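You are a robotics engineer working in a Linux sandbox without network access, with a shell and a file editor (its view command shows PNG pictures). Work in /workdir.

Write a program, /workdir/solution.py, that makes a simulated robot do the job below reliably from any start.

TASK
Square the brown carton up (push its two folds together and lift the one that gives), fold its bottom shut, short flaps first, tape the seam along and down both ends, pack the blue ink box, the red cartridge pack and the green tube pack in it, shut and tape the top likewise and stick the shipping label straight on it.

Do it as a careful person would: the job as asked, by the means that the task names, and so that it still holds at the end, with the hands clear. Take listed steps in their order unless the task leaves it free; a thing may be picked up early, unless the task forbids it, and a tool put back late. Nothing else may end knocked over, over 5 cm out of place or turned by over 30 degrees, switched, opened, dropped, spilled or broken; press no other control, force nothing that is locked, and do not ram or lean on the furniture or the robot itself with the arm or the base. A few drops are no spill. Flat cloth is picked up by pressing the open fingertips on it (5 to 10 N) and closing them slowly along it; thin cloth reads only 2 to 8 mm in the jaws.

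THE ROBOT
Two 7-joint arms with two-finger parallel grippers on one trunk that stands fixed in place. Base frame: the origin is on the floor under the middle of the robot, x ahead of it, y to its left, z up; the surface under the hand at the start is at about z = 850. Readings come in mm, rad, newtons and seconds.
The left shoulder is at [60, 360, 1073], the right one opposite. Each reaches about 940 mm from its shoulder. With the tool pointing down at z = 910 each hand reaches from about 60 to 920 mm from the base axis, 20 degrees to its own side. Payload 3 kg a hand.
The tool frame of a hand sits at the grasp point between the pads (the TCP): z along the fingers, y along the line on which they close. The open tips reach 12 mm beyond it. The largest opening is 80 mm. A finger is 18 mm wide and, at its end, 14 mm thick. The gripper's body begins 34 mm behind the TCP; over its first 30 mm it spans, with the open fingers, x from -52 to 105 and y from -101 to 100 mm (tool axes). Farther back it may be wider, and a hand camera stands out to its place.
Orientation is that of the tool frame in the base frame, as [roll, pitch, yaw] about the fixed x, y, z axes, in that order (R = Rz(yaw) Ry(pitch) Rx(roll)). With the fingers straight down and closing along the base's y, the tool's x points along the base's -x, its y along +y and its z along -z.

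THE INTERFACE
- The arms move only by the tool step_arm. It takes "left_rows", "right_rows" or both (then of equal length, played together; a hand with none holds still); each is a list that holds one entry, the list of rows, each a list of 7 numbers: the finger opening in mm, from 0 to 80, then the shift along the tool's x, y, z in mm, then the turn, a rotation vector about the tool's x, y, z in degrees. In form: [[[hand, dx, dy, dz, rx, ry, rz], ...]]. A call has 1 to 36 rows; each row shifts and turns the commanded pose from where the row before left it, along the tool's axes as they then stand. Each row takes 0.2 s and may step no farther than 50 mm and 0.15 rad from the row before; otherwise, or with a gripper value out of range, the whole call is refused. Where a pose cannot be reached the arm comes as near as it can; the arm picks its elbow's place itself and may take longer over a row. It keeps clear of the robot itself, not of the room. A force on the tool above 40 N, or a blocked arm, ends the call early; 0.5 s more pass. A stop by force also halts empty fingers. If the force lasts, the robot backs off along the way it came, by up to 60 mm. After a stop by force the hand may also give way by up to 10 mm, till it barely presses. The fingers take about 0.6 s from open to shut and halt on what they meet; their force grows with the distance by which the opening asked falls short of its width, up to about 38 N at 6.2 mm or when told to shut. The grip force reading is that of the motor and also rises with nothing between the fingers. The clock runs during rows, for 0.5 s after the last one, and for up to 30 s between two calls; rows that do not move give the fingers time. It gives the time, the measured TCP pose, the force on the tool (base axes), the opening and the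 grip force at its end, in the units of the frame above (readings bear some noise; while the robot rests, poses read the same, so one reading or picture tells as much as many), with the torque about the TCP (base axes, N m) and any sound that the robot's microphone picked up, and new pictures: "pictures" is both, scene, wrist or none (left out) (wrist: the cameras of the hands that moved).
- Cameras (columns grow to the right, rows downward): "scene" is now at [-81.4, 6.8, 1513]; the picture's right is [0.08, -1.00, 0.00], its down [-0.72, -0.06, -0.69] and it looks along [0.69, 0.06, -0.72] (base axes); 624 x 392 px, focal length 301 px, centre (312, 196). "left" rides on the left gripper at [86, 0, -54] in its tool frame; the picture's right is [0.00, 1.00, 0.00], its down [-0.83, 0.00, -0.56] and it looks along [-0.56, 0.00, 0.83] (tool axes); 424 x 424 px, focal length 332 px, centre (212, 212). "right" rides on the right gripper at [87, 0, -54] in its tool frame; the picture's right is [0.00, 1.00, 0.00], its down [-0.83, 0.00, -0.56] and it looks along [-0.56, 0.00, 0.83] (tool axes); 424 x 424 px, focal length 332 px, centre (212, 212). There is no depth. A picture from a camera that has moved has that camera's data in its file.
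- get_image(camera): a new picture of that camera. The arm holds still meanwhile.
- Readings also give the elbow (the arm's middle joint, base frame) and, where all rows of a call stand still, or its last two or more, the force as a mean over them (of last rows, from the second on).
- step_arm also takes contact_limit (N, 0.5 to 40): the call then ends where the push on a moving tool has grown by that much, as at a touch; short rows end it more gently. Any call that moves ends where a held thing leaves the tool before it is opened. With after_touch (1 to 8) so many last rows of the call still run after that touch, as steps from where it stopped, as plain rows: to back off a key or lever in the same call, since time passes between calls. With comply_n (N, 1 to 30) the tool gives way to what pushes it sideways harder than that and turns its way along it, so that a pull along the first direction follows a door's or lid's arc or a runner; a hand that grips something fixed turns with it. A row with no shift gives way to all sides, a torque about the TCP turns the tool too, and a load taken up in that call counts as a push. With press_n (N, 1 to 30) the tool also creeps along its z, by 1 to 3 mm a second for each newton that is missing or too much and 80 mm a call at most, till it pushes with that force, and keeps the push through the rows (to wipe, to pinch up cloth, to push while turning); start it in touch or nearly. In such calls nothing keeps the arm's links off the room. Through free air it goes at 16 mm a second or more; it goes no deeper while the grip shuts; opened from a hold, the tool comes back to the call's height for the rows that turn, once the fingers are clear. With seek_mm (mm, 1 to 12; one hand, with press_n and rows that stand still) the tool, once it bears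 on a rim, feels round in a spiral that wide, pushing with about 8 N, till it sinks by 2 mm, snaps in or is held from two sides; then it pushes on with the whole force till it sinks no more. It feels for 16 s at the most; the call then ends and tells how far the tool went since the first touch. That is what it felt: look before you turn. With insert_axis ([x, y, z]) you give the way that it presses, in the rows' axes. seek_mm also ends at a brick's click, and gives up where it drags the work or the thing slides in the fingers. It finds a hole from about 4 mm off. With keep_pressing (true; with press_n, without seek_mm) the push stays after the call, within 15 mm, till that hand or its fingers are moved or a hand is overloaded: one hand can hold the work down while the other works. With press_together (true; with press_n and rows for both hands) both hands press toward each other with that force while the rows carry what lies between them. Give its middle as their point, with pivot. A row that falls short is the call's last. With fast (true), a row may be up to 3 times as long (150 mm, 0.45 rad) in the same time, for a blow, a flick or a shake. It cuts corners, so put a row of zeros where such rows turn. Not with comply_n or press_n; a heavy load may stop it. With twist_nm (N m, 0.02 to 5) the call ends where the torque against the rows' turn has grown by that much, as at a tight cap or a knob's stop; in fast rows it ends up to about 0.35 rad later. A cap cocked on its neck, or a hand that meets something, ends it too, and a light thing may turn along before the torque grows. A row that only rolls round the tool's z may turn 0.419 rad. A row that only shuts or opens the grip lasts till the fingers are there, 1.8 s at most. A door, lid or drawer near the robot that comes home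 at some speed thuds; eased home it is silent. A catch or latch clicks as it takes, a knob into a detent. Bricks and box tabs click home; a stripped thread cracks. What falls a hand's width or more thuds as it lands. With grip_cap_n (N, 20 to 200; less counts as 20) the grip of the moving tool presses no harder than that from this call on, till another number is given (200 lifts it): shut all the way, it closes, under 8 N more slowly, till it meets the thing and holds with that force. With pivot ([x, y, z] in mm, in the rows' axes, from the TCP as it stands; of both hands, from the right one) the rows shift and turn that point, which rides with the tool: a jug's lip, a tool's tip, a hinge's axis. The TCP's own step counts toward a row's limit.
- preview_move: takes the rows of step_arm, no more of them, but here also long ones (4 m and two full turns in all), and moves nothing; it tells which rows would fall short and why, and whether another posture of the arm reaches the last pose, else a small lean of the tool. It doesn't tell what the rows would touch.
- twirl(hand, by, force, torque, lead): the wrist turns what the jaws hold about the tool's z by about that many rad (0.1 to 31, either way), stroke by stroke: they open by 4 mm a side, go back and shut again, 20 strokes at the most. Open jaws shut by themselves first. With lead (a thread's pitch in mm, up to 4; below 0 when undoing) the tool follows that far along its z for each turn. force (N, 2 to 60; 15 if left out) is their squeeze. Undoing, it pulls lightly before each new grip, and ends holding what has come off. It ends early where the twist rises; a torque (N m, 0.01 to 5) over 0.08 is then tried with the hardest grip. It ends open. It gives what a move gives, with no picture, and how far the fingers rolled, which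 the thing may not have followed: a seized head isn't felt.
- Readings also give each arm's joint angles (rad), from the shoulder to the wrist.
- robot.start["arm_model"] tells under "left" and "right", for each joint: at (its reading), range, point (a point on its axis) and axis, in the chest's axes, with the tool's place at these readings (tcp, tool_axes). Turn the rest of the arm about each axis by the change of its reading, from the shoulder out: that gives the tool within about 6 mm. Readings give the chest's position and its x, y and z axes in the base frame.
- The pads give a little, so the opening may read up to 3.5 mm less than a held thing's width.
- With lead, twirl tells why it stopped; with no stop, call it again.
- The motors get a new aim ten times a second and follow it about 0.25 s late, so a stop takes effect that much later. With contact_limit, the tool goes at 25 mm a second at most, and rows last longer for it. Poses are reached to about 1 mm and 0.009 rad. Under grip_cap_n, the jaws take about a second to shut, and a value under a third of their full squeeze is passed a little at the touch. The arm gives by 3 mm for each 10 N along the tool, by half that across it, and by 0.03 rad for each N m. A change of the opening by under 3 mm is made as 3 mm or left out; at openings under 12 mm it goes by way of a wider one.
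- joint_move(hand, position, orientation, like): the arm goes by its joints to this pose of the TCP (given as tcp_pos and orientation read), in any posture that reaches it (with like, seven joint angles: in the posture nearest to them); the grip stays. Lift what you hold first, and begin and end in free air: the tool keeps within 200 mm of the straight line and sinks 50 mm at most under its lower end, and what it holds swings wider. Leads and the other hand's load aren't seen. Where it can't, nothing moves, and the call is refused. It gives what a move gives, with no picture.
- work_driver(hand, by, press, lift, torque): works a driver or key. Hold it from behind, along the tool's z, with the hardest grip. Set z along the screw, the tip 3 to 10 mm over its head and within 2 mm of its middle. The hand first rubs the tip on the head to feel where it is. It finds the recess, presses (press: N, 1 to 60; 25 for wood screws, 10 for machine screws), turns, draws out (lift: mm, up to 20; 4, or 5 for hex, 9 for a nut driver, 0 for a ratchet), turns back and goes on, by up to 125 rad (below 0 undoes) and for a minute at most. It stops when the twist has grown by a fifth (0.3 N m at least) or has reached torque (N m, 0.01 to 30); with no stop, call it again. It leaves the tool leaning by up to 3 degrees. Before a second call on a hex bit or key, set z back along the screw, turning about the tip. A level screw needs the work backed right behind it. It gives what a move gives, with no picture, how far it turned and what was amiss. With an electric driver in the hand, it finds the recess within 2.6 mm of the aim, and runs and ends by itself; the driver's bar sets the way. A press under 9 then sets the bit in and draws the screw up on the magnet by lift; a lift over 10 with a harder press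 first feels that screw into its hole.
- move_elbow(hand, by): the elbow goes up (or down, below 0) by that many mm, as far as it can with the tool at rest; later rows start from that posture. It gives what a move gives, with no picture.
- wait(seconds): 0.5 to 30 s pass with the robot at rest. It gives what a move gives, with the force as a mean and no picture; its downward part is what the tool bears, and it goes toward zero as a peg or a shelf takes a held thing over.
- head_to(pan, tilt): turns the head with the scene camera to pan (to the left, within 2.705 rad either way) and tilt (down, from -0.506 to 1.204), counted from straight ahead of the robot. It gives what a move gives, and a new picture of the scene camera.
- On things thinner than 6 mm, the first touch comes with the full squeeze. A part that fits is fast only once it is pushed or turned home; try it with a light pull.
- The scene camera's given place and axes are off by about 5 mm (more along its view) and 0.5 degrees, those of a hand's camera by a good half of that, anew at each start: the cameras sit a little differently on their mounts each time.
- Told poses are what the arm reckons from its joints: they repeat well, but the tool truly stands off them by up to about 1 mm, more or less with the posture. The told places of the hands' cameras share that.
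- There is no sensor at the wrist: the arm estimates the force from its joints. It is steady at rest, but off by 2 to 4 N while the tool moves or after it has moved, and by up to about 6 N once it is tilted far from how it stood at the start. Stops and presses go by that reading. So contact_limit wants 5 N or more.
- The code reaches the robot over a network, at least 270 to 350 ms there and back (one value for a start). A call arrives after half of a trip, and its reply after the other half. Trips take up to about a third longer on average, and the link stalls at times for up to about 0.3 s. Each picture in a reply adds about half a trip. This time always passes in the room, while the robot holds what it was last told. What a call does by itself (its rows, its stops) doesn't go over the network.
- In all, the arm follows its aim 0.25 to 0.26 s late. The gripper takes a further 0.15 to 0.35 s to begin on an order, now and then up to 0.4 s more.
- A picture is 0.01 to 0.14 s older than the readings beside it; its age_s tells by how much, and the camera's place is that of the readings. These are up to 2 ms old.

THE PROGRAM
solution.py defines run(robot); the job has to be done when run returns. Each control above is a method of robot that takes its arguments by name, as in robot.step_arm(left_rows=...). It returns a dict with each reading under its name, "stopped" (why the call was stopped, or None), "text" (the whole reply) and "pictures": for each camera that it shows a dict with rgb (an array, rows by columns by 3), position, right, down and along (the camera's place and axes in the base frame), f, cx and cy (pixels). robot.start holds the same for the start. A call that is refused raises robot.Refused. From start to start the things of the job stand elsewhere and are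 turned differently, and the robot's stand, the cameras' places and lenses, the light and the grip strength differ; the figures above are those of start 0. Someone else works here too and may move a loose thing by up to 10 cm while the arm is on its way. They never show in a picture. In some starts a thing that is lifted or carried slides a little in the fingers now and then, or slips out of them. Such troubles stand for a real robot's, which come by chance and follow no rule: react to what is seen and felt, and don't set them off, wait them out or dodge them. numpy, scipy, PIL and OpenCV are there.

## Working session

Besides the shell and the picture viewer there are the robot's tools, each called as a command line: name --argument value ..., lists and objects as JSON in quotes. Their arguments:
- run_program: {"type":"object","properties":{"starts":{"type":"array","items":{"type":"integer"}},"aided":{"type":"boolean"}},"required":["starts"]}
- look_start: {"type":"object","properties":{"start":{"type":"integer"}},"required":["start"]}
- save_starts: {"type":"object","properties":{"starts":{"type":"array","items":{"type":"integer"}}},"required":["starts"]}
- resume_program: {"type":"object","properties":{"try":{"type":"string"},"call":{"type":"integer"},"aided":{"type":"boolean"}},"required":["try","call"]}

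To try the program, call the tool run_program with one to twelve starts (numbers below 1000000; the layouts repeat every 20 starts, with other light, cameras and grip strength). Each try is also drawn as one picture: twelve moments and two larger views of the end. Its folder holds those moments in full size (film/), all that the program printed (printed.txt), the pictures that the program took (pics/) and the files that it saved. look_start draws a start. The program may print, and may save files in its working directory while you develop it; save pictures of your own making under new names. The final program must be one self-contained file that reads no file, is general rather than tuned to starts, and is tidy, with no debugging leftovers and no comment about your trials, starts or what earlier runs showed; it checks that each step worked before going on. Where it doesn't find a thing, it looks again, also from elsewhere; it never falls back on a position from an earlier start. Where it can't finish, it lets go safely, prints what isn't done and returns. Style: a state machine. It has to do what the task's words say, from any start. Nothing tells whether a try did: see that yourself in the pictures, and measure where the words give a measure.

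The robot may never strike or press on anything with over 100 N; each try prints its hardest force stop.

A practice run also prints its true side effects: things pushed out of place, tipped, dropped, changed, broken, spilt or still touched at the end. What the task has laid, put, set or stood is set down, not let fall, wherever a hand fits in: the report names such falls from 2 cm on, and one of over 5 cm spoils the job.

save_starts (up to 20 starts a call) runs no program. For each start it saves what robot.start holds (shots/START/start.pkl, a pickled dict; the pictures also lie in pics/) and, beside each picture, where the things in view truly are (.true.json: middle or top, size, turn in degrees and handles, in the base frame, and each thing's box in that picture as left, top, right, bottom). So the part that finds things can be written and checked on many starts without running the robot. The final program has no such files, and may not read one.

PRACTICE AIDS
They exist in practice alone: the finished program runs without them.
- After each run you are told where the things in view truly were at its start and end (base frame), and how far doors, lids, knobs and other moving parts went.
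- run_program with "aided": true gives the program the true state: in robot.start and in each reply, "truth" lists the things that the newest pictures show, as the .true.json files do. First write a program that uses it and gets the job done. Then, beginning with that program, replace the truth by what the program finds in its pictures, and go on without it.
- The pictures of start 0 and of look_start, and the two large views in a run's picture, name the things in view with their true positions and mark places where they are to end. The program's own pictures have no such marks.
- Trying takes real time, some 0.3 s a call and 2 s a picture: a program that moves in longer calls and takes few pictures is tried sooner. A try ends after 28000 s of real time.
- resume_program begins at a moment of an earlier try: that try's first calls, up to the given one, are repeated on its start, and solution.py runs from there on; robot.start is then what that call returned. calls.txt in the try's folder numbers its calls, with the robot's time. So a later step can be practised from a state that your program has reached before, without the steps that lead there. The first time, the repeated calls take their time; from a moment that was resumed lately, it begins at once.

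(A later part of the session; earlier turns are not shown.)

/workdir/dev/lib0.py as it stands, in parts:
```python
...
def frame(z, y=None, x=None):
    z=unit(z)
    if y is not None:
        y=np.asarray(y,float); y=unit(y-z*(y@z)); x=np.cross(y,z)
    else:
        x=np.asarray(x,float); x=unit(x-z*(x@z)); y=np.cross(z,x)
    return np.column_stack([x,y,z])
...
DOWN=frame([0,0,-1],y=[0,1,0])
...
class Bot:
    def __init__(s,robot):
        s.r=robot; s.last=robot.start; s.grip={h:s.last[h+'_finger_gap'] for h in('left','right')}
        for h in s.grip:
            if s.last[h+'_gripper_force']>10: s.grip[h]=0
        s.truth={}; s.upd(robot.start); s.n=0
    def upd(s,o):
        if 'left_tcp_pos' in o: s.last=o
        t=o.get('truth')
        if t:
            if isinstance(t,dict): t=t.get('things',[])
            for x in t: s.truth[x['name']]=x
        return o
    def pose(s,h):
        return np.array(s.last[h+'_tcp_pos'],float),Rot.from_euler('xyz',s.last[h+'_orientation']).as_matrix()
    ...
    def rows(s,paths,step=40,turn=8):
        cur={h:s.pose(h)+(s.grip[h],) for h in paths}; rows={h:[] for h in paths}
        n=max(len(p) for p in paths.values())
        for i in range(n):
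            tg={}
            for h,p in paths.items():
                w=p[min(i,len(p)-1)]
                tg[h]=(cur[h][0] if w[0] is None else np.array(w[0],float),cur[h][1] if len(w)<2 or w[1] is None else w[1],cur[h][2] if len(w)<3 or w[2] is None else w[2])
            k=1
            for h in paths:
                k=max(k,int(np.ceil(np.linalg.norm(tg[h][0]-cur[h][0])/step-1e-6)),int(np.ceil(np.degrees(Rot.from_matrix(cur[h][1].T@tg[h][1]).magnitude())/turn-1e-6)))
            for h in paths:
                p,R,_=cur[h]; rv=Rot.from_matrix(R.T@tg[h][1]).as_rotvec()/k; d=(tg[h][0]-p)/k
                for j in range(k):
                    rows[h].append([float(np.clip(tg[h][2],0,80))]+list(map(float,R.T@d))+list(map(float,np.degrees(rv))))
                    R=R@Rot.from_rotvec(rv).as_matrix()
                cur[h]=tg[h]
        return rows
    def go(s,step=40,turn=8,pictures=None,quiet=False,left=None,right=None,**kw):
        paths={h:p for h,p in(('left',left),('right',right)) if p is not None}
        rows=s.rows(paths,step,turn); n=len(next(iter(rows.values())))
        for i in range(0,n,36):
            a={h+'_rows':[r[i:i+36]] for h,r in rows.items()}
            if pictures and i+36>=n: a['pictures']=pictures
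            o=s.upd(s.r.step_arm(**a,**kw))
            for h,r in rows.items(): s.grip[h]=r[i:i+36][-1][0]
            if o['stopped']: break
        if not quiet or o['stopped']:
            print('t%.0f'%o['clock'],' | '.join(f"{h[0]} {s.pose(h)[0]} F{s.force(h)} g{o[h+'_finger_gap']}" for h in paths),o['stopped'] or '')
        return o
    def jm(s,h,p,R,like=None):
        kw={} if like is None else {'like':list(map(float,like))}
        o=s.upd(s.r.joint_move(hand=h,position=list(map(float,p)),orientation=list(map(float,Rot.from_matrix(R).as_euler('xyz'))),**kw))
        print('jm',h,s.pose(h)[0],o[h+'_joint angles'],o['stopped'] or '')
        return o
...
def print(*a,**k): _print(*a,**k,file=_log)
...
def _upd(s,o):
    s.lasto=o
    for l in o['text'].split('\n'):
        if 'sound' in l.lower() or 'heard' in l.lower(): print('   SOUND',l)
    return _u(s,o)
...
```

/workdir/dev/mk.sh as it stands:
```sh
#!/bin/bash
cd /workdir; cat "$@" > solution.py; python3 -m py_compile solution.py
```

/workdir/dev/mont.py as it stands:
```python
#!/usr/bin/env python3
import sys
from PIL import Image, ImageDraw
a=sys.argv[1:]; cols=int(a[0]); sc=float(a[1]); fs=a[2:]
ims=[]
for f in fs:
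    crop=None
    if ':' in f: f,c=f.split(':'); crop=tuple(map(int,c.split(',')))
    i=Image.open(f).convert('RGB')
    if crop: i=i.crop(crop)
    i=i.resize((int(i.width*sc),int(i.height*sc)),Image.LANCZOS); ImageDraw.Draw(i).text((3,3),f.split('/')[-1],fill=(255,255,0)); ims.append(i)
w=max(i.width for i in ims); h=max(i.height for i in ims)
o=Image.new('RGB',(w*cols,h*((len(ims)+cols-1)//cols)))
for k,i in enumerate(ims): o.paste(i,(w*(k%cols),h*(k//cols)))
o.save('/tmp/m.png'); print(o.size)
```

```bash
cd /workdir/runs/; cd $(ls | tail -1); pwd; cat log.txt; ../../dev/mont.py 4 1.5 $(for n in a6 a15 a30 a50 a70 b60 b40 b30; do echo $n.png:170,70,450,280; done)
```

```text
/workdir/runs/004_start3
t4 l [550.2 153.5 864.3] F[ 0.5 -0.3  0.5] g60.0 | r [ 549.5 -254.4  864.7] F[ 1.5 -1.9 -1. ] g60.0 
t6 l [549.6 144.8 864.2] F[ 1.1 -0.3 -0.6] g60.0 | r [ 549.9 -244.9  862.8] F[ 1.6 -0.8 -2.5] g60.0 
    None C[550, 25, 852] yaw-90.0 tilt0 lw=2 bw=178 lbf=0 ltf=0 fbf=0 ftf=0 btf=0 bbf=0 
t7 l [550.3 145.4 864.1] F[ 0.8  2.  -0.6] g60.0 | r [ 550.  -242.7  868.4] F[ 1.6 -2.5 -0.9] g60.0 
    a3 C[550, 26, 852] yaw-90.0 tilt0 lw=2 bw=178 lbf=0 ltf=0 btf=0 fbf=0 bbf=0 ftf=0 
t9 l [550.4 146.1 865.2] F[ 0.6  3.6 -1.5] g60.0 | r [ 550.1 -241.5  875.4] F[ 1.2 -5.  -2.9] g60.0 
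    a6 C[550, 26, 853] yaw-90.0 tilt0 lw=2 bw=178 ltf=0 lbf=0 btf=0 bbf=0 ftf=0 fbf=0 
t11 l [550.3 147.3 864.5] F[ 1.2  6.1 -1.9] g60.0 | r [ 550.2 -240.8  885.8] F[ 1.8 -6.7 -0.6] g60.0 
    a10 C[550, 27, 856] yaw-90.0 tilt2 lw=2 bw=178 ltf=0 lbf=0 btf=0 bbf=0 ftf=0 fbf=0 
t14 l [550.3 148.6 865.5] F[ 0.1 13.1 -2.8] g60.0 | r [ 550.  -239.3  898.5] F[  2.  -14.7  -2.2] g60.0 
    a15 C[550, 28, 861] yaw-90.0 tilt4 lw=2 bw=178 ltf=0 lbf=0 btf=0 bbf=0 ftf=0 fbf=0 
t16 l [550.  149.4 867.5] F[ 1.9 13.6 -2.6] g60.0 | r [ 550.7 -235.1  911.5] F[  0.5 -14.6   0.1] g60.0 
    a20 C[550, 27, 854] yaw-90.0 tilt1 lw=19 bw=161 ltf=0 lbf=0 rbf=-0 btf=0 bbf=0 ftf=0 fbf=0 
t18 l [550.7 148.5 867.6] F[ 1.1 16.1 -2. ] g60.0 | r [ 550.6 -227.8  933. ] F[  1.2 -15.6   4.7] g60.0 
    a30 C[550, 26, 855] yaw-90.0 tilt2 lw=30 ltf=0 lbf=0 bw=150 rbf=-0 btf=0 ftf=0 bbf=0 fbf=0 
t21 l [550.4 148.7 866.2] F[ 2.2 16.5 -1.8] g60.0 | r [ 551.  -215.8  950. ] F[  2.  -14.8   6.1] g60.0 
    a40 C[550, 26, 855] yaw-90.0 tilt1 lw=39 ltf=0 lbf=0 bw=141 rbf=-0 btf=0 ftf=0 fbf=0 bbf=0 
t23 l [550.2 148.8 866.3] F[ 2.3 16.7 -2. ] g60.0 | r [ 550.6 -199.1  966.3] F[  1.6 -18.2  12.8] g60.0 
    a50 C[550, 26, 855] yaw-90.0 tilt2 lw=50 rw=50 ltf=0 lbf=0 rbf=-0 bw=130 ftf=0 btf=0 fbf=0 bbf=0 
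t26 l [550.2 149.5 866.7] F[ 1.4 20.7 -2. ] g60.0 | r [ 550.7 -175.6  983.9] F[  0.8 -19.2  25.3] g60.0 
    a60 C[550, 26, 855] yaw-90.0 tilt2 lw=61 rw=61 ltf=0 lbf=0 rbf=-0 bw=119 ftf=0 fbf=0 btf=0 bbf=0 
t28 l [551.4 150.3 866.3] F[ 0.8  3.  -2.6] g60.0 | r [ 552.  -167.9  989. ] F[ 3.  -3.1 -0.7] g60.0 stopped in row 4 (right hand): the force on the tool passed its limit at 43 N (the readings are from after the stop); the commanded pose is now the measured one
    a70 C[551, 26, 855] yaw-90.0 tilt2 lw=64 rw=64 ltf=0 lbf=0 rbf=-0 bw=116 ftf=0 fbf=0 btf=0 bbf=0 
t31 r [ 550.9 -179.4  981.4] F[ 2.2 -8.1  3.6] g60.0 
    b60 C[551, 26, 855] yaw-90.0 tilt2 lw=59 rw=59 ltf=0 lbf=0 rtf=-0 rbf=-0 bw=121 ftf=0 fbf=0 btf=0 bbf=0 
t33 r [ 549.9 -200.2  963.6] F[ 5.  -6.9  6.3] g60.0 
    b50 C[551, 27, 855] yaw-90.0 tilt2 lw=48 rw=48 ltf=0 lbf=0 rtf=-0 rbf=-0 bw=132 btf=0 ftf=0 fbf=0 bbf=0 
t36 r [ 549.6 -216.1  947.4] F[ 2.1 -6.6  1.4] g60.0 
    b40 C[550, 28, 855] yaw-90.0 tilt2 lw=38 rw=38 ltf=0 lbf=0 rtf=-0 bw=142 rbf=-0 btf=0 ftf=0 
t38 r [ 549.9 -228.9  929.8] F[ 1.9 -4.4 -1.8] g60.0 
    b30 C[551, 27, 855] yaw-90.0 tilt2 lw=29 rw=29 ltf=0 lbf=0 bw=151 rtf=-0 rbf=-0 btf=0 ftf=0 
(1680, 630)
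```

View /tmp/m.png

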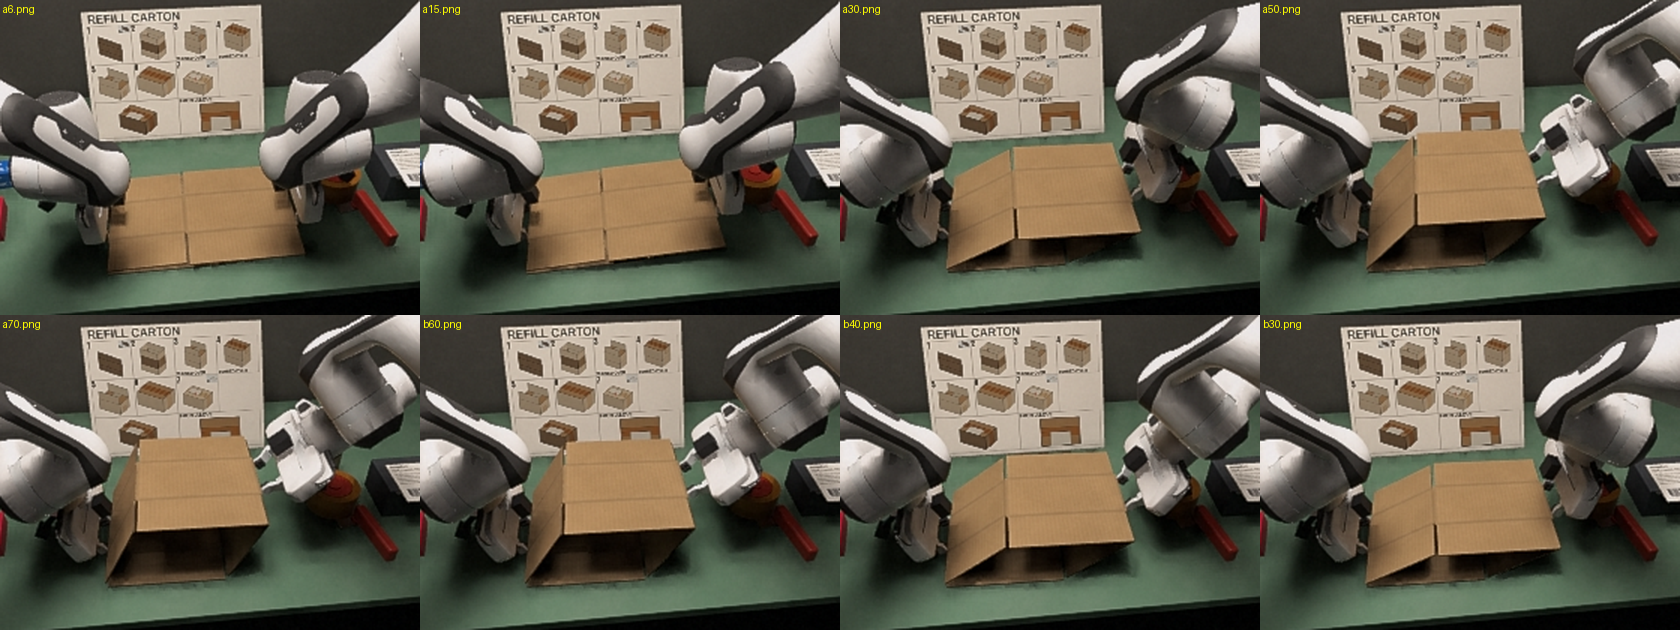

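```bash
cd /workdir && cat >> dev/lib0.py <<'EOF'
def tipped(side,tilt):
    t=np.radians(tilt)
    return frame([0,-side*np.sin(t),-np.cos(t)],x=[0,side,0])
def at(pt,R,loc): return np.array(pt,float)-R@np.array(loc,float)
EOF
cat > dev/e3.py <<'EOF'
def run(robot):
    b=Bot(robot)
    RL=tipped(1,0); RR=tipped(-1,0); loc=[-9,0,12]
    b.go(left=[([550,160,1000],RL,60),(at([550,145,851],RL,loc),)],right=[([550,-255,1000],RR,60),(at([550,-245,852],RR,loc),)])
    b.go(left=[(at([550,134,851],RL,loc),)],right=[(at([550,-233,852],RR,loc),)],step=3)
    def cfg(a,psi,tl,tr,sq=0):
        hy=-85; hz=855
        L=[550,hy+220*np.cos(np.radians(psi))-sq,hz-4+220*np.sin(np.radians(psi))]
        t=np.radians(a-psi)
        Rr=[550,hy-150*np.cos(t)+sq,hz-5+150*np.sin(t)]
        RL=tipped(1,tl); RR=tipped(-1,tr)
        b.go(left=[(at(L,RL,loc),RL)],right=[(at(Rr,RR,loc),RR)],step=5,turn=3); b.st('a%d_%d'%(b.n,a)); b.n+=1
    for c in [(8,0,0,0,2),(20,0,0,0,1),(35,8,10,10),(50,15,25,20),(70,25,40,35),(90,34,55,45),(110,40,60,50),(125,42,65,50),(110,40,60,50),(100,37,58,48),(90,34,55,45),(80,25,45,45),(70,15,35,45),(60,8,25,45),(50,3,20,40),(35,3,20,30)]:
        cfg(*c)
    b.go(left=[([550,200,950],)],right=[([550,-300,1050],)]); b.st('end')
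EOF
dev/mk.sh dev/lib0.py dev/e3.py
```

```text
(no output)
```

run_program --starts '[3]' --aided true

```text
start 3: the program ran to its end; ended at 52 s after 36 calls; force stops 1, the hardest at 45 N; side effects: none; picture: runs/005_start3/film.png
truly, at the start (base frame, mm): brown carton middle [550.0, 25.0, 852.0], turned -90.0 degrees; blue ink box middle [702.0, 375.0, 872.0], turned -84.0 degrees; brown carton inside top [503.0, 25.0, 928.0], turned -90.0 degrees; red cartridge pack middle [567.0, 374.0, 867.0], turned -171.0 degrees; green tube pack middle [716.0, 210.0, 863.0], turned -143.0 degrees; shipping label middle [575.0, -490.0, 925.0], turned -90.0 degrees; brown carton back top flap middle [641.0, -125.0, 861.0], turned to 0.0 degrees (shut 90.0, open 0.0); brown carton back wall middle [550.0, -125.0, 861.0], turned to 178.0 degrees (shut 90.0, open 0.0); red tape gun middle [569.0, -351.0, 879.0], turned 10.0 degrees; brown carton back bottom flap middle [459.0, -125.0, 861.0], turned to 0.0 degrees (shut 90.0, open 0.0); brown carton front top flap middle [641.0, 25.0, 852.0], turned to 0.0 degrees (shut 90.0, open 0.0); brown carton left top flap middle [637.0, 60.0, 858.0], turned to 0.0 degrees (shut 90.0, open 0.0); carton leaflet middle [919.0, -20.0, 983.0], turned -90.0 degrees; brown carton left wall middle [550.0, 60.0, 858.0], turned to 2.0 degrees (shut 90.0, open 0.0); brown carton front bottom flap middle [459.0, 25.0, 852.0], turned to 0.0 degrees (shut 90.0, open 0.0); label feeder middle [601.0, -490.0, 887.0], turned -90.0 degrees
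truly, at the end (base frame, mm): brown carton middle [550.0, 30.0, 852.0], turned -89.0 degrees; blue ink box middle [702.0, 375.0, 872.0], turned -84.0 degrees; brown carton inside top [503.0, 29.0, 928.0], turned -89.0 degrees; red cartridge pack middle [567.0, 374.0, 867.0], turned -171.0 degrees; green tube pack middle [716.0, 210.0, 863.0], turned -143.0 degrees; shipping label middle [575.0, -490.0, 925.0], turned -90.0 degrees; brown carton left wall middle [550.0, 65.0, 858.0], turned to 2.0 degrees (shut 90.0, open 0.0); red tape gun middle [569.0, -351.0, 879.0], turned 10.0 degrees; brown carton left top flap middle [637.0, 66.0, 858.0], turned to 0.1 degrees (shut 90.0, open 0.0); brown carton left bottom flap middle [462.0, 64.0, 858.0], turned to 0.0 degrees (shut 90.0, open 0.0); brown carton front top flap middle [642.0, 31.0, 852.0], turned to 0.3 degrees (shut 90.0, open 0.0); brown carton front bottom flap middle [459.0, 29.0, 852.0], turned to 0.3 degrees (shut 90.0, open 0.0); brown carton right wall middle [553.0, -155.0, 854.0], turned to 2.0 degrees (shut 90.0, open 0.0); label feeder middle [601.0, -490.0, 887.0], turned -90.0 degrees; brown carton right bottom flap middle [465.0, -156.0, 854.0], turned to 0.1 degrees (shut 90.0, open 0.0); brown carton right top flap middle [640.0, -154.0, 854.0], turned to 0.1 degrees (shut 90.0, open 0.0)
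truly, parts that move: brown carton back top flap turns from 90 (shut) to 0 (open) degrees: 0 at the start, 0 to 0.2 on the way, 0.2 at the end; brown carton back wall turns from 90 (shut) to 0 (open) degrees: 178 at the start, 178 to 178 on the way, 178 at the end; brown carton back bottom flap turns from 90 (shut) to 0 (open) degrees: 0 at the start, 0 to 0.3 on the way, 0.3 at the end; brown carton front top flap turns from 90 (shut) to 0 (open) degrees: 0 at the start, 0 to 0.4 on the way, 0.3 at the end; brown carton left top flap turns from 90 (shut) to 0 (open) degrees: 0 at the start, 0 to 0.1 on the way, 0.1 at the end; brown carton left wall turns from 90 (shut) to 0 (open) degrees: 2 at the start, 2 to 2 on the way, 2 at the end; brown carton front bottom flap turns from 90 (shut) to 0 (open) degrees: 0 at the start, 0 to 0.3 on the way, 0.3 at the end; brown carton left bottom flap turns from 90 (shut) to 0 (open) degrees: 0 at the start, 0 to 0 on the way, 0 at the end
```

```bash
cd /workdir/runs/; cd $(ls | tail -1); pwd; sed 's/ [a-z]*f=-\?0//g' log.txt; ../../dev/mont.py 4 1.3 $(for n in a4_ a5_ a7_ a9_ a10_ a12_ a14_ end; do echo $(ls $n*.png):170,50,450,260; done)
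```

```text
/workdir/runs/005_start3
t4 l [550.2 153.  863.8] F[ 0.3 -0.3  0.5] g60.0 | r [ 550.  -254.   864.5] F[ 1.2 -1.7 -1.2] g60.0 
t6 l [550.6 144.3 862.4] F[ 1.4  2.1 -0.5] g60.0 | r [ 550.  -242.8  863.8] F[ 1.6 -2.4 -2.3] g60.0 
t7 l [550.2 144.1 862.6] F[ 0.8  8.2 -0.3] g60.0 | r [ 549.7 -242.3  882. ] F[ 1.5 -8.9 -1.1] g60.0 
    a0_8 C[550, 25, 857] yaw-90.0 tilt3 lw=2 bw=178 
t10 l [549.9 146.  862.6] F[ 1.1 14.6 -2.6] g60.0 | r [ 550. -237.  914.] F[  1.6 -16.9  -1.1] g60.0 
    a1_20 C[550, 28, 867] yaw-90.0 tilt8 lw=2 bw=178 
t13 l [550.9 151.4 890.7] F[ 1.6 32.4 -6.2] g60.0 | r [ 550.8 -235.5  930.2] F[  2.1 -32.6   2.7] g60.0 
    a2_35 C[551, 32, 893] yaw-90.0 tilt6 lw=2 bw=178 
t15 l [552.1 151.9 895.6] F[ 0.5  0.  -0.4] g60.0 | r [ 551.2 -234.8  933.8] F[ 1.9 -0.7 -0.6] g60.0 stopped in row 3 (left hand): the force on the tool passed its limit at 45 N (the readings are from after the stop); the commanded pose is now the measured one
    a3_50 C[550, 30, 852] yaw-89.0 tilt0 lw=2 bw=178 
t19 l [549.3 129.5 948.5] F[-0.4 -0.2 -3.1] g60.0 | r [ 550.4 -206.5  961.9] F[ 2.6  0.5 -0.5] g60.0 
    a4_70 C[550, 30, 852] yaw-89.0 tilt0 lw=2 bw=178 
t22 l [550.8 112.6 973.3] F[-0.3 -0.5 -3.9] g60.0 | r [ 549.3 -183.6  976.3] F[ 2.3 -1.  -1. ] g60.0 
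    a5_90 C[550, 30, 852] yaw-89.0 tilt0 lw=2 bw=178 
t25 l [549.3  98.2 990.4] F[-0.1  0.1 -4.2] g60.0 | r [ 550.8 -151.6  991.5] F[ 1.7 -0.9 -2. ] g60.0 
    a6_110 C[550, 30, 852] yaw-89.0 tilt0 bw=178 lw=2 
t28 l [550.   93.6 995.6] F[ 0.2  0.4 -4.9] g60.0 | r [ 549.7 -117.9 1000.3] F[ 0.7 -1.4 -3. ] g60.0 
    a7_125 C[550, 30, 852] yaw-89.0 tilt0 bw=178 lw=2 
t31 l [550.5  97.5 990.4] F[-0.1  0.8 -3.9] g60.0 | r [ 550.2 -152.1  991.3] F[ 0.9 -0.3 -3.4] g60.0 
    a8_110 C[550, 30, 852] yaw-89.0 tilt0 bw=178 lw=2 
t33 l [549.2 106.  982. ] F[-1.  -0.4 -3.8] g60.0 | r [ 549.6 -167.7  985.6] F[ 3.5 -0.6 -1.4] g60.0 
    a9_100 C[550, 30, 852] yaw-89.0 tilt0 lw=2 bw=178 
t35 l [550.7 113.  973.2] F[-2.4  0.3 -2.6] g60.0 | r [ 550.2 -183.3  975.7] F[ 1.4 -0.6 -1.6] g60.0 
    a10_90 C[550, 30, 852] yaw-89.0 tilt0 lw=2 bw=178 
t38 l [549.7 128.5 947. ] F[-1.  -0.6 -2.9] g60.0 | r [ 550.1 -185.4  975.7] F[ 1.5 -1.8 -0.9] g60.0 
    a11_80 C[550, 30, 852] yaw-89.0 tilt0 lw=2 bw=178 
t41 l [549.7 142.1 912.3] F[-0.9 -0.3 -1.7] g60.0 | r [ 550.1 -186.2  974.8] F[ 2.6 -0.9 -2. ] g60.0 
    a12_70 C[550, 30, 852] yaw-89.0 tilt0 lw=2 bw=178 
t44 l [550.4 146.1 889. ] F[ 0.6  0.  -0.8] g60.0 | r [ 550.  -192.3  970.5] F[ 2.2 -1.3 -0.2] g60.0 
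    a13_60 C[550, 30, 852] yaw-89.0 tilt0 lw=2 bw=178 
t46 l [549.2 147.4 870.8] F[ 0.3  0.  -0.9] g60.0 | r [ 549.9 -201.8  963. ] F[ 1.9 -1.  -0.5] g60.0 
    a14_50 C[550, 30, 852] yaw-89.0 tilt0 lw=2 bw=178 
t49 l [549.7 147.3 870.4] F[ 0.8 -0.5 -1. ] g60.0 | r [ 550.1 -226.7  935.3] F[ 2.4 -1.4 -1.3] g60.0 
    a15_35 C[550, 30, 852] yaw-89.0 tilt0 lw=2 bw=178 
t51 l [550.7 199.3 949.8] F[ 0.  -0.6 -0.7] g60.0 | r [ 549.5 -300.1 1050. ] F[ 0.7  0.3 -1.5] g60.0 
    end C[550, 30, 852] yaw-89.0 tilt0 lw=2 bw=178 
(1456, 546)
```

View /tmp/m.png

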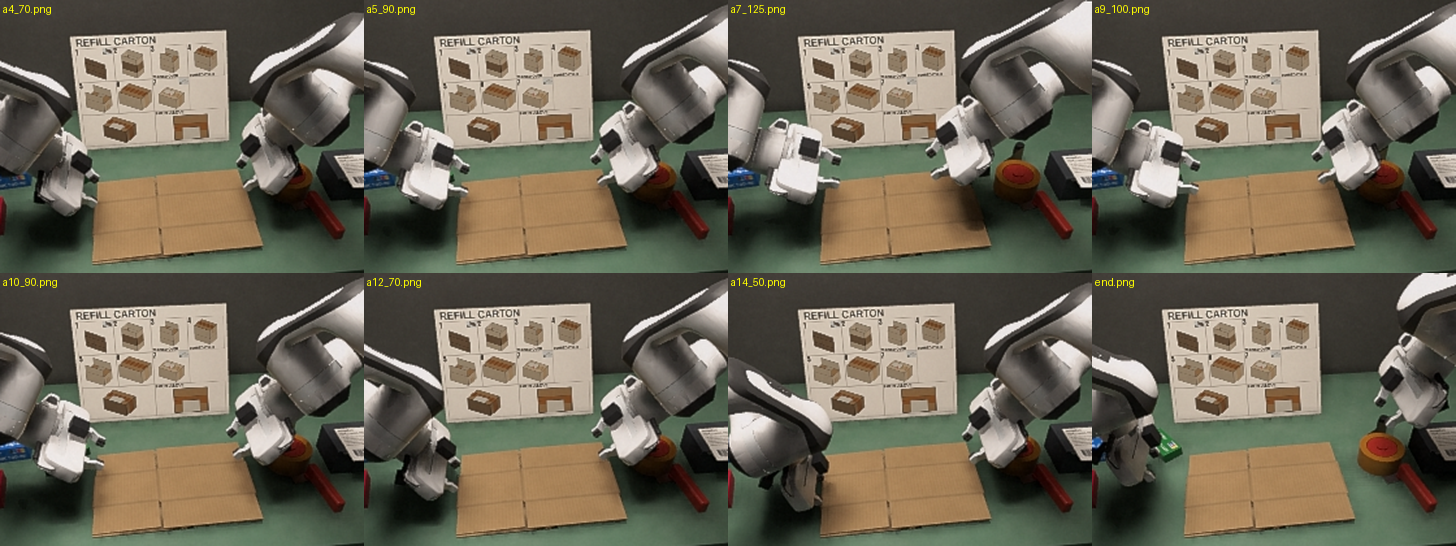

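```bash
cd /workdir && cat > dev/e3.py <<'EOF'
def run(robot):
    b=Bot(robot)
    loc=[-9,0,12]
    RL=tipped(1,0); RR=tipped(-1,0)
    b.go(left=[([550,160,1000],RL,60)],right=[([550,-255,1000],RR,60)])
    for tl,tr,zl,zr in [(0,0,851,852),(6,6,852.5,853),(0,6,851,858.7),(6,6,853.3,858.7),(6,6,855,860.5),(6,6,852,857)]:
        print('---',tl,tr,zl,zr)
        b.st(); y0=b.truth['brown carton left wall']['pivot'][1]+15
        RL=tipped(1,tl); RR=tipped(-1,tr)
        b.go(left=[(at([550,y0+143,875],RL,loc),RL),(at([550,y0+143,zl],RL,loc),)],right=[(at([550,y0-243,875],RR,loc),RR),(at([550,y0-243,zr],RR,loc),)],quiet=True)
        for sq,up in [(4,0),(7,0),(7,12),(7,25),(4,0)]:
            b.go(left=[(at([550,y0+135-sq,zl],RL,loc),RL)],right=[(at([550,y0-235+sq,zr+up],RR,loc),RR)],step=3); b.st()
        b.go(left=[(at([550,y0+143,zl+1],RL,loc),),(at([550,y0+143,875],RL,loc),)],right=[(at([550,y0-243,zr],RR,loc),),(at([550,y0-243,875],RR,loc),)],step=5,quiet=True)
EOF
python3 - <<'EOF'
import re
s=open('/workdir/dev/lib0.py').read()
print(s.count('s.pose(h)+(s.grip[h],)'))
EOF
dev/mk.sh dev/lib0.py dev/e3.py
cat > dev/e4.py <<'EOF'
def run(robot):
    b=Bot(robot)
    # does a call start from the commanded or the measured pose?
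    b.go(left=[([480,250,880],DOWN,0)])
    Z=[0,0,0,0,0,0,0]
    def raw(rows,**k):
        o=b.upd(robot.step_arm(left_rows=[rows],**k)); print(o['clock'],o['left_tcp_pos'],o['left_orientation'],o['left_force'],o['stopped'],[ (k,o[k]) for k in o if 'mean' in k]); return o
    for i in range(3): raw([Z])
    raw([[0,0,0,5,0,0,0]]*3)
    for i in range(7): raw([[0,0,0,1,0,0,0]])
    for i in range(3): o=raw([Z,Z])
    print(o['text'][:600])
    raw([[0,0,0,-11,0,0,0]]*2)
    for i in range(3):
        raw([[0,0,30,-30,0,0,0]]*4); raw([[0,0,-30,30,0,0,0]]*4)
    o=raw([[0,0,0,3,0,0,0]]*10,contact_limit=6)
    raw([Z]);raw([[0,0,0,-10,0,0,0]]*2)
EOF
dev/mk.sh dev/lib0.py dev/e4.py
```

```text
1
```

run_program --starts '[3]' --aided true

```text
start 3: the program ran to its end; ended at 34 s after 25 calls; force stops 1, the hardest at 40 N; side effects: none; picture: runs/006_start3/film.png
truly, at the start (base frame, mm): brown carton middle [550.0, 25.0, 852.0], turned -90.0 degrees; blue ink box middle [702.0, 375.0, 872.0], turned -84.0 degrees; brown carton inside top [503.0, 25.0, 928.0], turned -90.0 degrees; red cartridge pack middle [567.0, 374.0, 867.0], turned -171.0 degrees; green tube pack middle [716.0, 210.0, 863.0], turned -143.0 degrees; shipping label middle [575.0, -490.0, 925.0], turned -90.0 degrees; brown carton back top flap middle [641.0, -125.0, 861.0], turned to 0.0 degrees (shut 90.0, open 0.0); brown carton back wall middle [550.0, -125.0, 861.0], turned to 178.0 degrees (shut 90.0, open 0.0); red tape gun middle [569.0, -351.0, 879.0], turned 10.0 degrees; brown carton back bottom flap middle [459.0, -125.0, 861.0], turned to 0.0 degrees (shut 90.0, open 0.0); brown carton front top flap middle [641.0, 25.0, 852.0], turned to 0.0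 degrees (shut 90.0, open 0.0); brown carton left top flap middle [637.0, 60.0, 858.0], turned to 0.0 degrees (shut 90.0, open 0.0); carton leaflet middle [919.0, -20.0, 983.0], turned -90.0 degrees; brown carton left wall middle [550.0, 60.0, 858.0], turned to 2.0 degrees (shut 90.0, open 0.0); brown carton front bottom flap middle [459.0, 25.0, 852.0], turned to 0.0 degrees (shut 90.0, open 0.0); label feeder middle [601.0, -490.0, 887.0], turned -90.0 degrees
truly, at the end (base frame, mm): brown carton middle [550.0, 25.0, 852.0], turned -90.0 degrees; blue ink box middle [702.0, 375.0, 872.0], turned -84.0 degrees; brown carton inside top [503.0, 25.0, 928.0], turned -90.0 degrees; red cartridge pack middle [567.0, 374.0, 867.0], turned -171.0 degrees; green tube pack middle [716.0, 210.0, 863.0], turned -143.0 degrees; shipping label middle [575.0, -490.0, 925.0], turned -90.0 degrees; brown carton left bottom flap middle [463.0, 60.0, 858.0], turned to 0.0 degrees (shut 90.0, open 0.0); brown carton left wall middle [550.0, 60.0, 858.0], turned to 2.0 degrees (shut 90.0, open 0.0); brown carton front bottom flap middle [459.0, 25.0, 852.0], turned to 0.0 degrees (shut 90.0, open 0.0); brown carton left top flap middle [637.0, 60.0, 858.0], turned to 0.0 degrees (shut 90.0, open 0.0); brown carton front top flap middle [641.0, 25.0, 852.0], turned to 0.0 degrees (shut 90.0, open 0.0); brown carton back top flap middle [641.0, -125.0, 861.0], turned to 0.0 degrees (shut 90.0, open 0.0); brown carton back wall middle [550.0, -125.0, 861.0], turned to 178.0 degrees (shut 90.0, open 0.0); red tape gun middle [569.0, -351.0, 879.0], turned 10.0 degrees; brown carton back bottom flap middle [459.0, -125.0, 861.0], turned to 0.0 degrees (shut 90.0, open 0.0); carton leaflet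 middle [919.0, -20.0, 983.0], turned -90.0 degrees
truly, parts that move: brown carton back top flap turns from 90 (shut) to 0 (open) degrees: 0 at the start, 0 to 0 on the way, 0 at the end; brown carton back wall turns from 90 (shut) to 0 (open) degrees: 178 at the start, 178 to 178 on the way, 178 at the end; brown carton back bottom flap turns from 90 (shut) to 0 (open) degrees: 0 at the start, 0 to 0 on the way, 0 at the end; brown carton front top flap turns from 90 (shut) to 0 (open) degrees: 0 at the start, 0 to 0 on the way, 0 at the end; brown carton left top flap turns from 90 (shut) to 0 (open) degrees: 0 at the start, 0 to 0 on the way, 0 at the end; brown carton left wall turns from 90 (shut) to 0 (open) degrees: 2 at the start, 2 to 2 on the way, 2 at the end; brown carton front bottom flap turns from 90 (shut) to 0 (open) degrees: 0 at the start, 0 to 0 on the way, 0 at the end; brown carton left bottom flap turns from 90 (shut) to 0 (open) degrees: 0 at the start, 0 to 0 on the way, 0 at the end
```

```bash
cd /workdir/runs/; cd $(ls | tail -1); cat log.txt
```

```text
t2 l [479.4 249.6 879.6] F[ 0.1  0.9 -0.4] g0.0 
3.5 [479.6, 249.9, 879.9] [-3.141, 0.0, -3.14] [0.0, 0.7, -0.4] None [('left_mean force', [0.05, 0.63, -0.38]), ('right_mean force', [1.62, 0.47, -3.17])]
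4.5 [479.6, 249.9, 879.9] [-3.141, 0.0, -3.14] [0.0, 0.7, -0.4] None [('left_mean force', [0.06, 0.66, -0.38]), ('right_mean force', [1.65, 0.48, -3.18])]
5.6 [479.6, 249.9, 879.9] [-3.141, 0.0, -3.14] [0.1, 0.6, -0.4] None [('left_mean force', [0.05, 0.66, -0.37]), ('right_mean force', [1.6, 0.47, -3.2])]
7.0 [480.0, 249.9, 864.7] [-3.141, 0.0, -3.14] [0.4, 0.2, 0.3] None []
8.0 [479.9, 249.9, 864.2] [-3.141, 0.0, -3.14] [0.3, 0.4, 0.6] None []
9.1 [479.9, 249.8, 863.0] [-3.141, 0.0, -3.14] [0.3, 0.1, 0.4] None []
10.1 [480.0, 249.8, 862.3] [-3.141, 0.0, -3.14] [0.1, 0.2, 0.7] None []
11.2 [480.0, 249.8, 862.3] [-3.141, 0.0, -3.14] [-0.4, 0.5, 3.0] None []
12.2 [480.0, 249.8, 862.3] [-3.141, 0.0, -3.14] [-1.3, 0.7, 5.8] None []
13.2 [480.0, 249.8, 862.3] [-3.141, 0.0, -3.14] [-2.2, 0.9, 8.4] None []
14.3 [480.0, 249.8, 862.3] [-3.141, 0.0, -3.14] [-3.1, 1.3, 10.8] None []
15.6 [480.0, 249.8, 862.3] [-3.141, 0.0, -3.14] [-3.0, 1.4, 10.7] None [('left_mean force', [-3.01, 1.31, 10.73]), ('right_mean force', [1.96, 0.02, -1.94])]
16.8 [480.0, 249.8, 862.3] [-3.141, 0.0, -3.14] [-3.0, 1.3, 10.7] None [('left_mean force', [-3.03, 1.33, 10.73]), ('right_mean force', [1.96, 0.01, -1.95])]
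18.1 [480.0, 249.8, 862.3] [-3.141, 0.0, -3.14] [-3.0, 1.3, 10.6] None [('left_mean force', [-3.04, 1.34, 10.73]), ('right_mean force', [1.95, -0.01, -1.96])]
clock: 18.1
left_tcp_pos: [480.0, 249.8, 862.3]
left_orientation: [-3.141, 0.0, -3.14]
left_force: [-3.0, 1.3, 10.6]
left_mean force: [-3.04, 1.34, 10.73]
left_wrist_torque: [0.12, 0.06, -0.02]
left_finger_gap: 0.0
left_gripper_force: 32.0
left_joint angles: [0.106, 0.082, 0.145, 2.62, -0.028, 0.44, 0.278]
left_elbow: [165.0, 337.0, 1381.0]
right_tcp_pos: [634.4, -181.4, 1170.8]
right_orientation: [-3.14, 0.0, -3.14]
right_force: [1.9, -0.1, -1.9]
right_mean force: [1.95, -0.01, -1.96]
right_wrist_torque: [0.1, 0.22, 0.07]
right_finger_gap: 80.1
right_gripper_force: 0.1
right_joint angles: [0.
19.3 [479.7, 249.8, 879.6] [-3.141, 0.0, -3.138] [-0.4, 0.4, -2.0] None []
20.9 [479.9, 369.4, 1000.1] [-3.138, 0.002, -3.14] [0.5, -0.3, -0.6] None []
22.6 [480.2, 249.6, 879.9] [3.14, -0.002, -3.138] [0.1, 0.2, 0.6] None []
24.3 [480.3, 369.8, 1000.4] [-3.138, 0.002, -3.14] [1.2, -0.4, -0.8] None []
25.9 [480.0, 249.4, 880.3] [3.14, -0.002, -3.138] [0.7, 0.9, 0.2] None []
27.6 [479.7, 369.9, 999.8] [-3.138, 0.002, 3.141] [0.1, 0.0, -0.8] None []
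29.2 [479.2, 249.8, 880.3] [3.14, -0.002, -3.138] [-0.3, 0.2, -0.2] None []
31.6 [479.8, 249.7, 862.4] [3.141, 0.002, -3.14] [0.9, -0.1, 0.8] stopped in row 8 (left hand): the force on the tool passed its limit at 40 N (the readings are from after the stop); the commanded pose is now the measured one []
32.6 [479.7, 249.7, 862.2] [3.141, 0.002, -3.14] [0.9, 0.0, 0.8] None [('left_mean force', [0.94, 0.05, 0.85]), ('right_mean force', [1.87, 0.25, -1.2])]
33.9 [480.1, 249.8, 883.1] [-3.14, 0.002, -3.14] [1.1, 0.0, -1.9] None []
```

```bash
cd /workdir && python3 - <<'EOF'
s=open('dev/lib0.py').read()
s=s.replace("s.truth={}; s.upd(robot.start); s.n=0","s.truth={}; s.upd(robot.start); s.n=0; s.cmd={h:s.pose(h) for h in s.grip}")
s=s.replace("cur={h:s.pose(h)+(s.grip[h],) for h in paths}","cur={h:s.cmd[h]+(s.grip[h],) for h in paths}")
s=s.replace("""            for h,r in rows.items(): s.grip[h]=r[i:i+36][-1][0]
""","""            for h,r in rows.items():
                s.grip[h]=r[i:i+36][-1][0]; p,R=s.cmd[h]
                for w in r[i:i+36]:
                    p=p+R@w[1:4]; R=R@Rot.from_rotvec(np.radians(w[4:])).as_matrix()
                s.cmd[h]=s.pose(h) if o['stopped'] else (p,R)
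                e=np.linalg.norm(s.cmd[h][0]-s.pose(h)[0]); ea=np.degrees(Rot.from_matrix(s.cmd[h][1].T@s.pose(h)[1]).magnitude())
                if e>6 or ea>4: print('   OFF',h,round(e,1),round(ea,1),o[h+'_joint angles'])
""")
s=s.replace("""        print('jm',h""","""        s.cmd[h]=s.pose(h)
        print('jm',h""")
s=s.replace("""        if 'sound' in l.lower() or 'heard' in l.lower(): print('   SOUND',l)""","""        if not l.startswith(('clock','left_','right_','chest','head pan','left joints allow','right joints allow','stopped')): print('   TEXT',l)""")
open('dev/lib0.py','w').write(s)
EOF
dev/mk.sh dev/lib0.py dev/e3.py
```

```text
(no output)
```

run_program --starts '[3]' --aided true

```text
start 3: the program ran to its end; ended at 98 s after 79 calls; force stops 2, the hardest at 40 N; side effects: none; picture: runs/007_start3/film.png
truly, at the start (base frame, mm): brown carton middle [550.0, 25.0, 852.0], turned -90.0 degrees; blue ink box middle [702.0, 375.0, 872.0], turned -84.0 degrees; brown carton inside top [503.0, 25.0, 928.0], turned -90.0 degrees; red cartridge pack middle [567.0, 374.0, 867.0], turned -171.0 degrees; green tube pack middle [716.0, 210.0, 863.0], turned -143.0 degrees; shipping label middle [575.0, -490.0, 925.0], turned -90.0 degrees; brown carton back top flap middle [641.0, -125.0, 861.0], turned to 0.0 degrees (shut 90.0, open 0.0); brown carton back wall middle [550.0, -125.0, 861.0], turned to 178.0 degrees (shut 90.0, open 0.0); red tape gun middle [569.0, -351.0, 879.0], turned 10.0 degrees; brown carton back bottom flap middle [459.0, -125.0, 861.0], turned to 0.0 degrees (shut 90.0, open 0.0); brown carton front top flap middle [641.0, 25.0, 852.0], turned to 0.0 degrees (shut 90.0, open 0.0); brown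 carton left top flap middle [637.0, 60.0, 858.0], turned to 0.0 degrees (shut 90.0, open 0.0); carton leaflet middle [919.0, -20.0, 983.0], turned -90.0 degrees; brown carton left wall middle [550.0, 60.0, 858.0], turned to 2.0 degrees (shut 90.0, open 0.0); brown carton front bottom flap middle [459.0, 25.0, 852.0], turned to 0.0 degrees (shut 90.0, open 0.0); label feeder middle [601.0, -490.0, 887.0], turned -90.0 degrees
truly, at the end (base frame, mm): brown carton middle [549.0, 24.0, 852.0], turned -90.0 degrees; blue ink box middle [702.0, 375.0, 872.0], turned -84.0 degrees; brown carton inside top [502.0, 24.0, 928.0], turned -90.0 degrees; red cartridge pack middle [567.0, 374.0, 867.0], turned -171.0 degrees; green tube pack middle [716.0, 210.0, 863.0], turned -143.0 degrees; shipping label middle [575.0, -490.0, 925.0], turned -90.0 degrees; brown carton left wall middle [549.0, 59.0, 858.0], turned to 2.0 degrees (shut 90.0, open 0.0); brown carton right wall middle [549.0, -161.0, 854.0], turned to 2.0 degrees (shut 90.0, open 0.0); red tape gun middle [570.0, -351.0, 879.0], turned 10.0 degrees; brown carton left top flap middle [637.0, 59.0, 858.0], turned to 0.0 degrees (shut 90.0, open 0.0); brown carton back wall middle [549.0, -126.0, 861.0], turned to 178.0 degrees (shut 90.0, open 0.0); brown carton left bottom flap middle [462.0, 59.0, 858.0], turned to 0.0 degrees (shut 90.0, open 0.0); brown carton right bottom flap middle [462.0, -161.0, 854.0], turned to -0.0 degrees (shut 90.0, open 0.0); brown carton back top flap middle [641.0, -126.0, 861.0], turned to 0.0 degrees (shut 90.0, open 0.0); brown carton back bottom flap middle [458.0, -126.0, 861.0], turned to 0.0 degrees (shut 90.0, open 0.0); brown carton front top flap middle [641.0, 24.0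, 852.0], turned to 0.0 degrees (shut 90.0, open 0.0)
truly, parts that move: brown carton back top flap turns from 90 (shut) to 0 (open) degrees: 0 at the start, 0 to 0 on the way, 0 at the end; brown carton back wall turns from 90 (shut) to 0 (open) degrees: 178 at the start, 168.2 to 178 on the way, 178 at the end; brown carton back bottom flap turns from 90 (shut) to 0 (open) degrees: 0 at the start, 0 to 0 on the way, 0 at the end; brown carton front top flap turns from 90 (shut) to 0 (open) degrees: 0 at the start, 0 to 0 on the way, 0 at the end; brown carton left top flap turns from 90 (shut) to 0 (open) degrees: 0 at the start, 0 to 0 on the way, 0 at the end; brown carton left wall turns from 90 (shut) to 0 (open) degrees: 2 at the start, 2 to 11.8 on the way, 2 at the end; brown carton front bottom flap turns from 90 (shut) to 0 (open) degrees: 0 at the start, 0 to 0 on the way, 0 at the end; brown carton left bottom flap turns from 90 (shut) to 0 (open) degrees: 0 at the start, 0 to 0 on the way, 0 at the end
```

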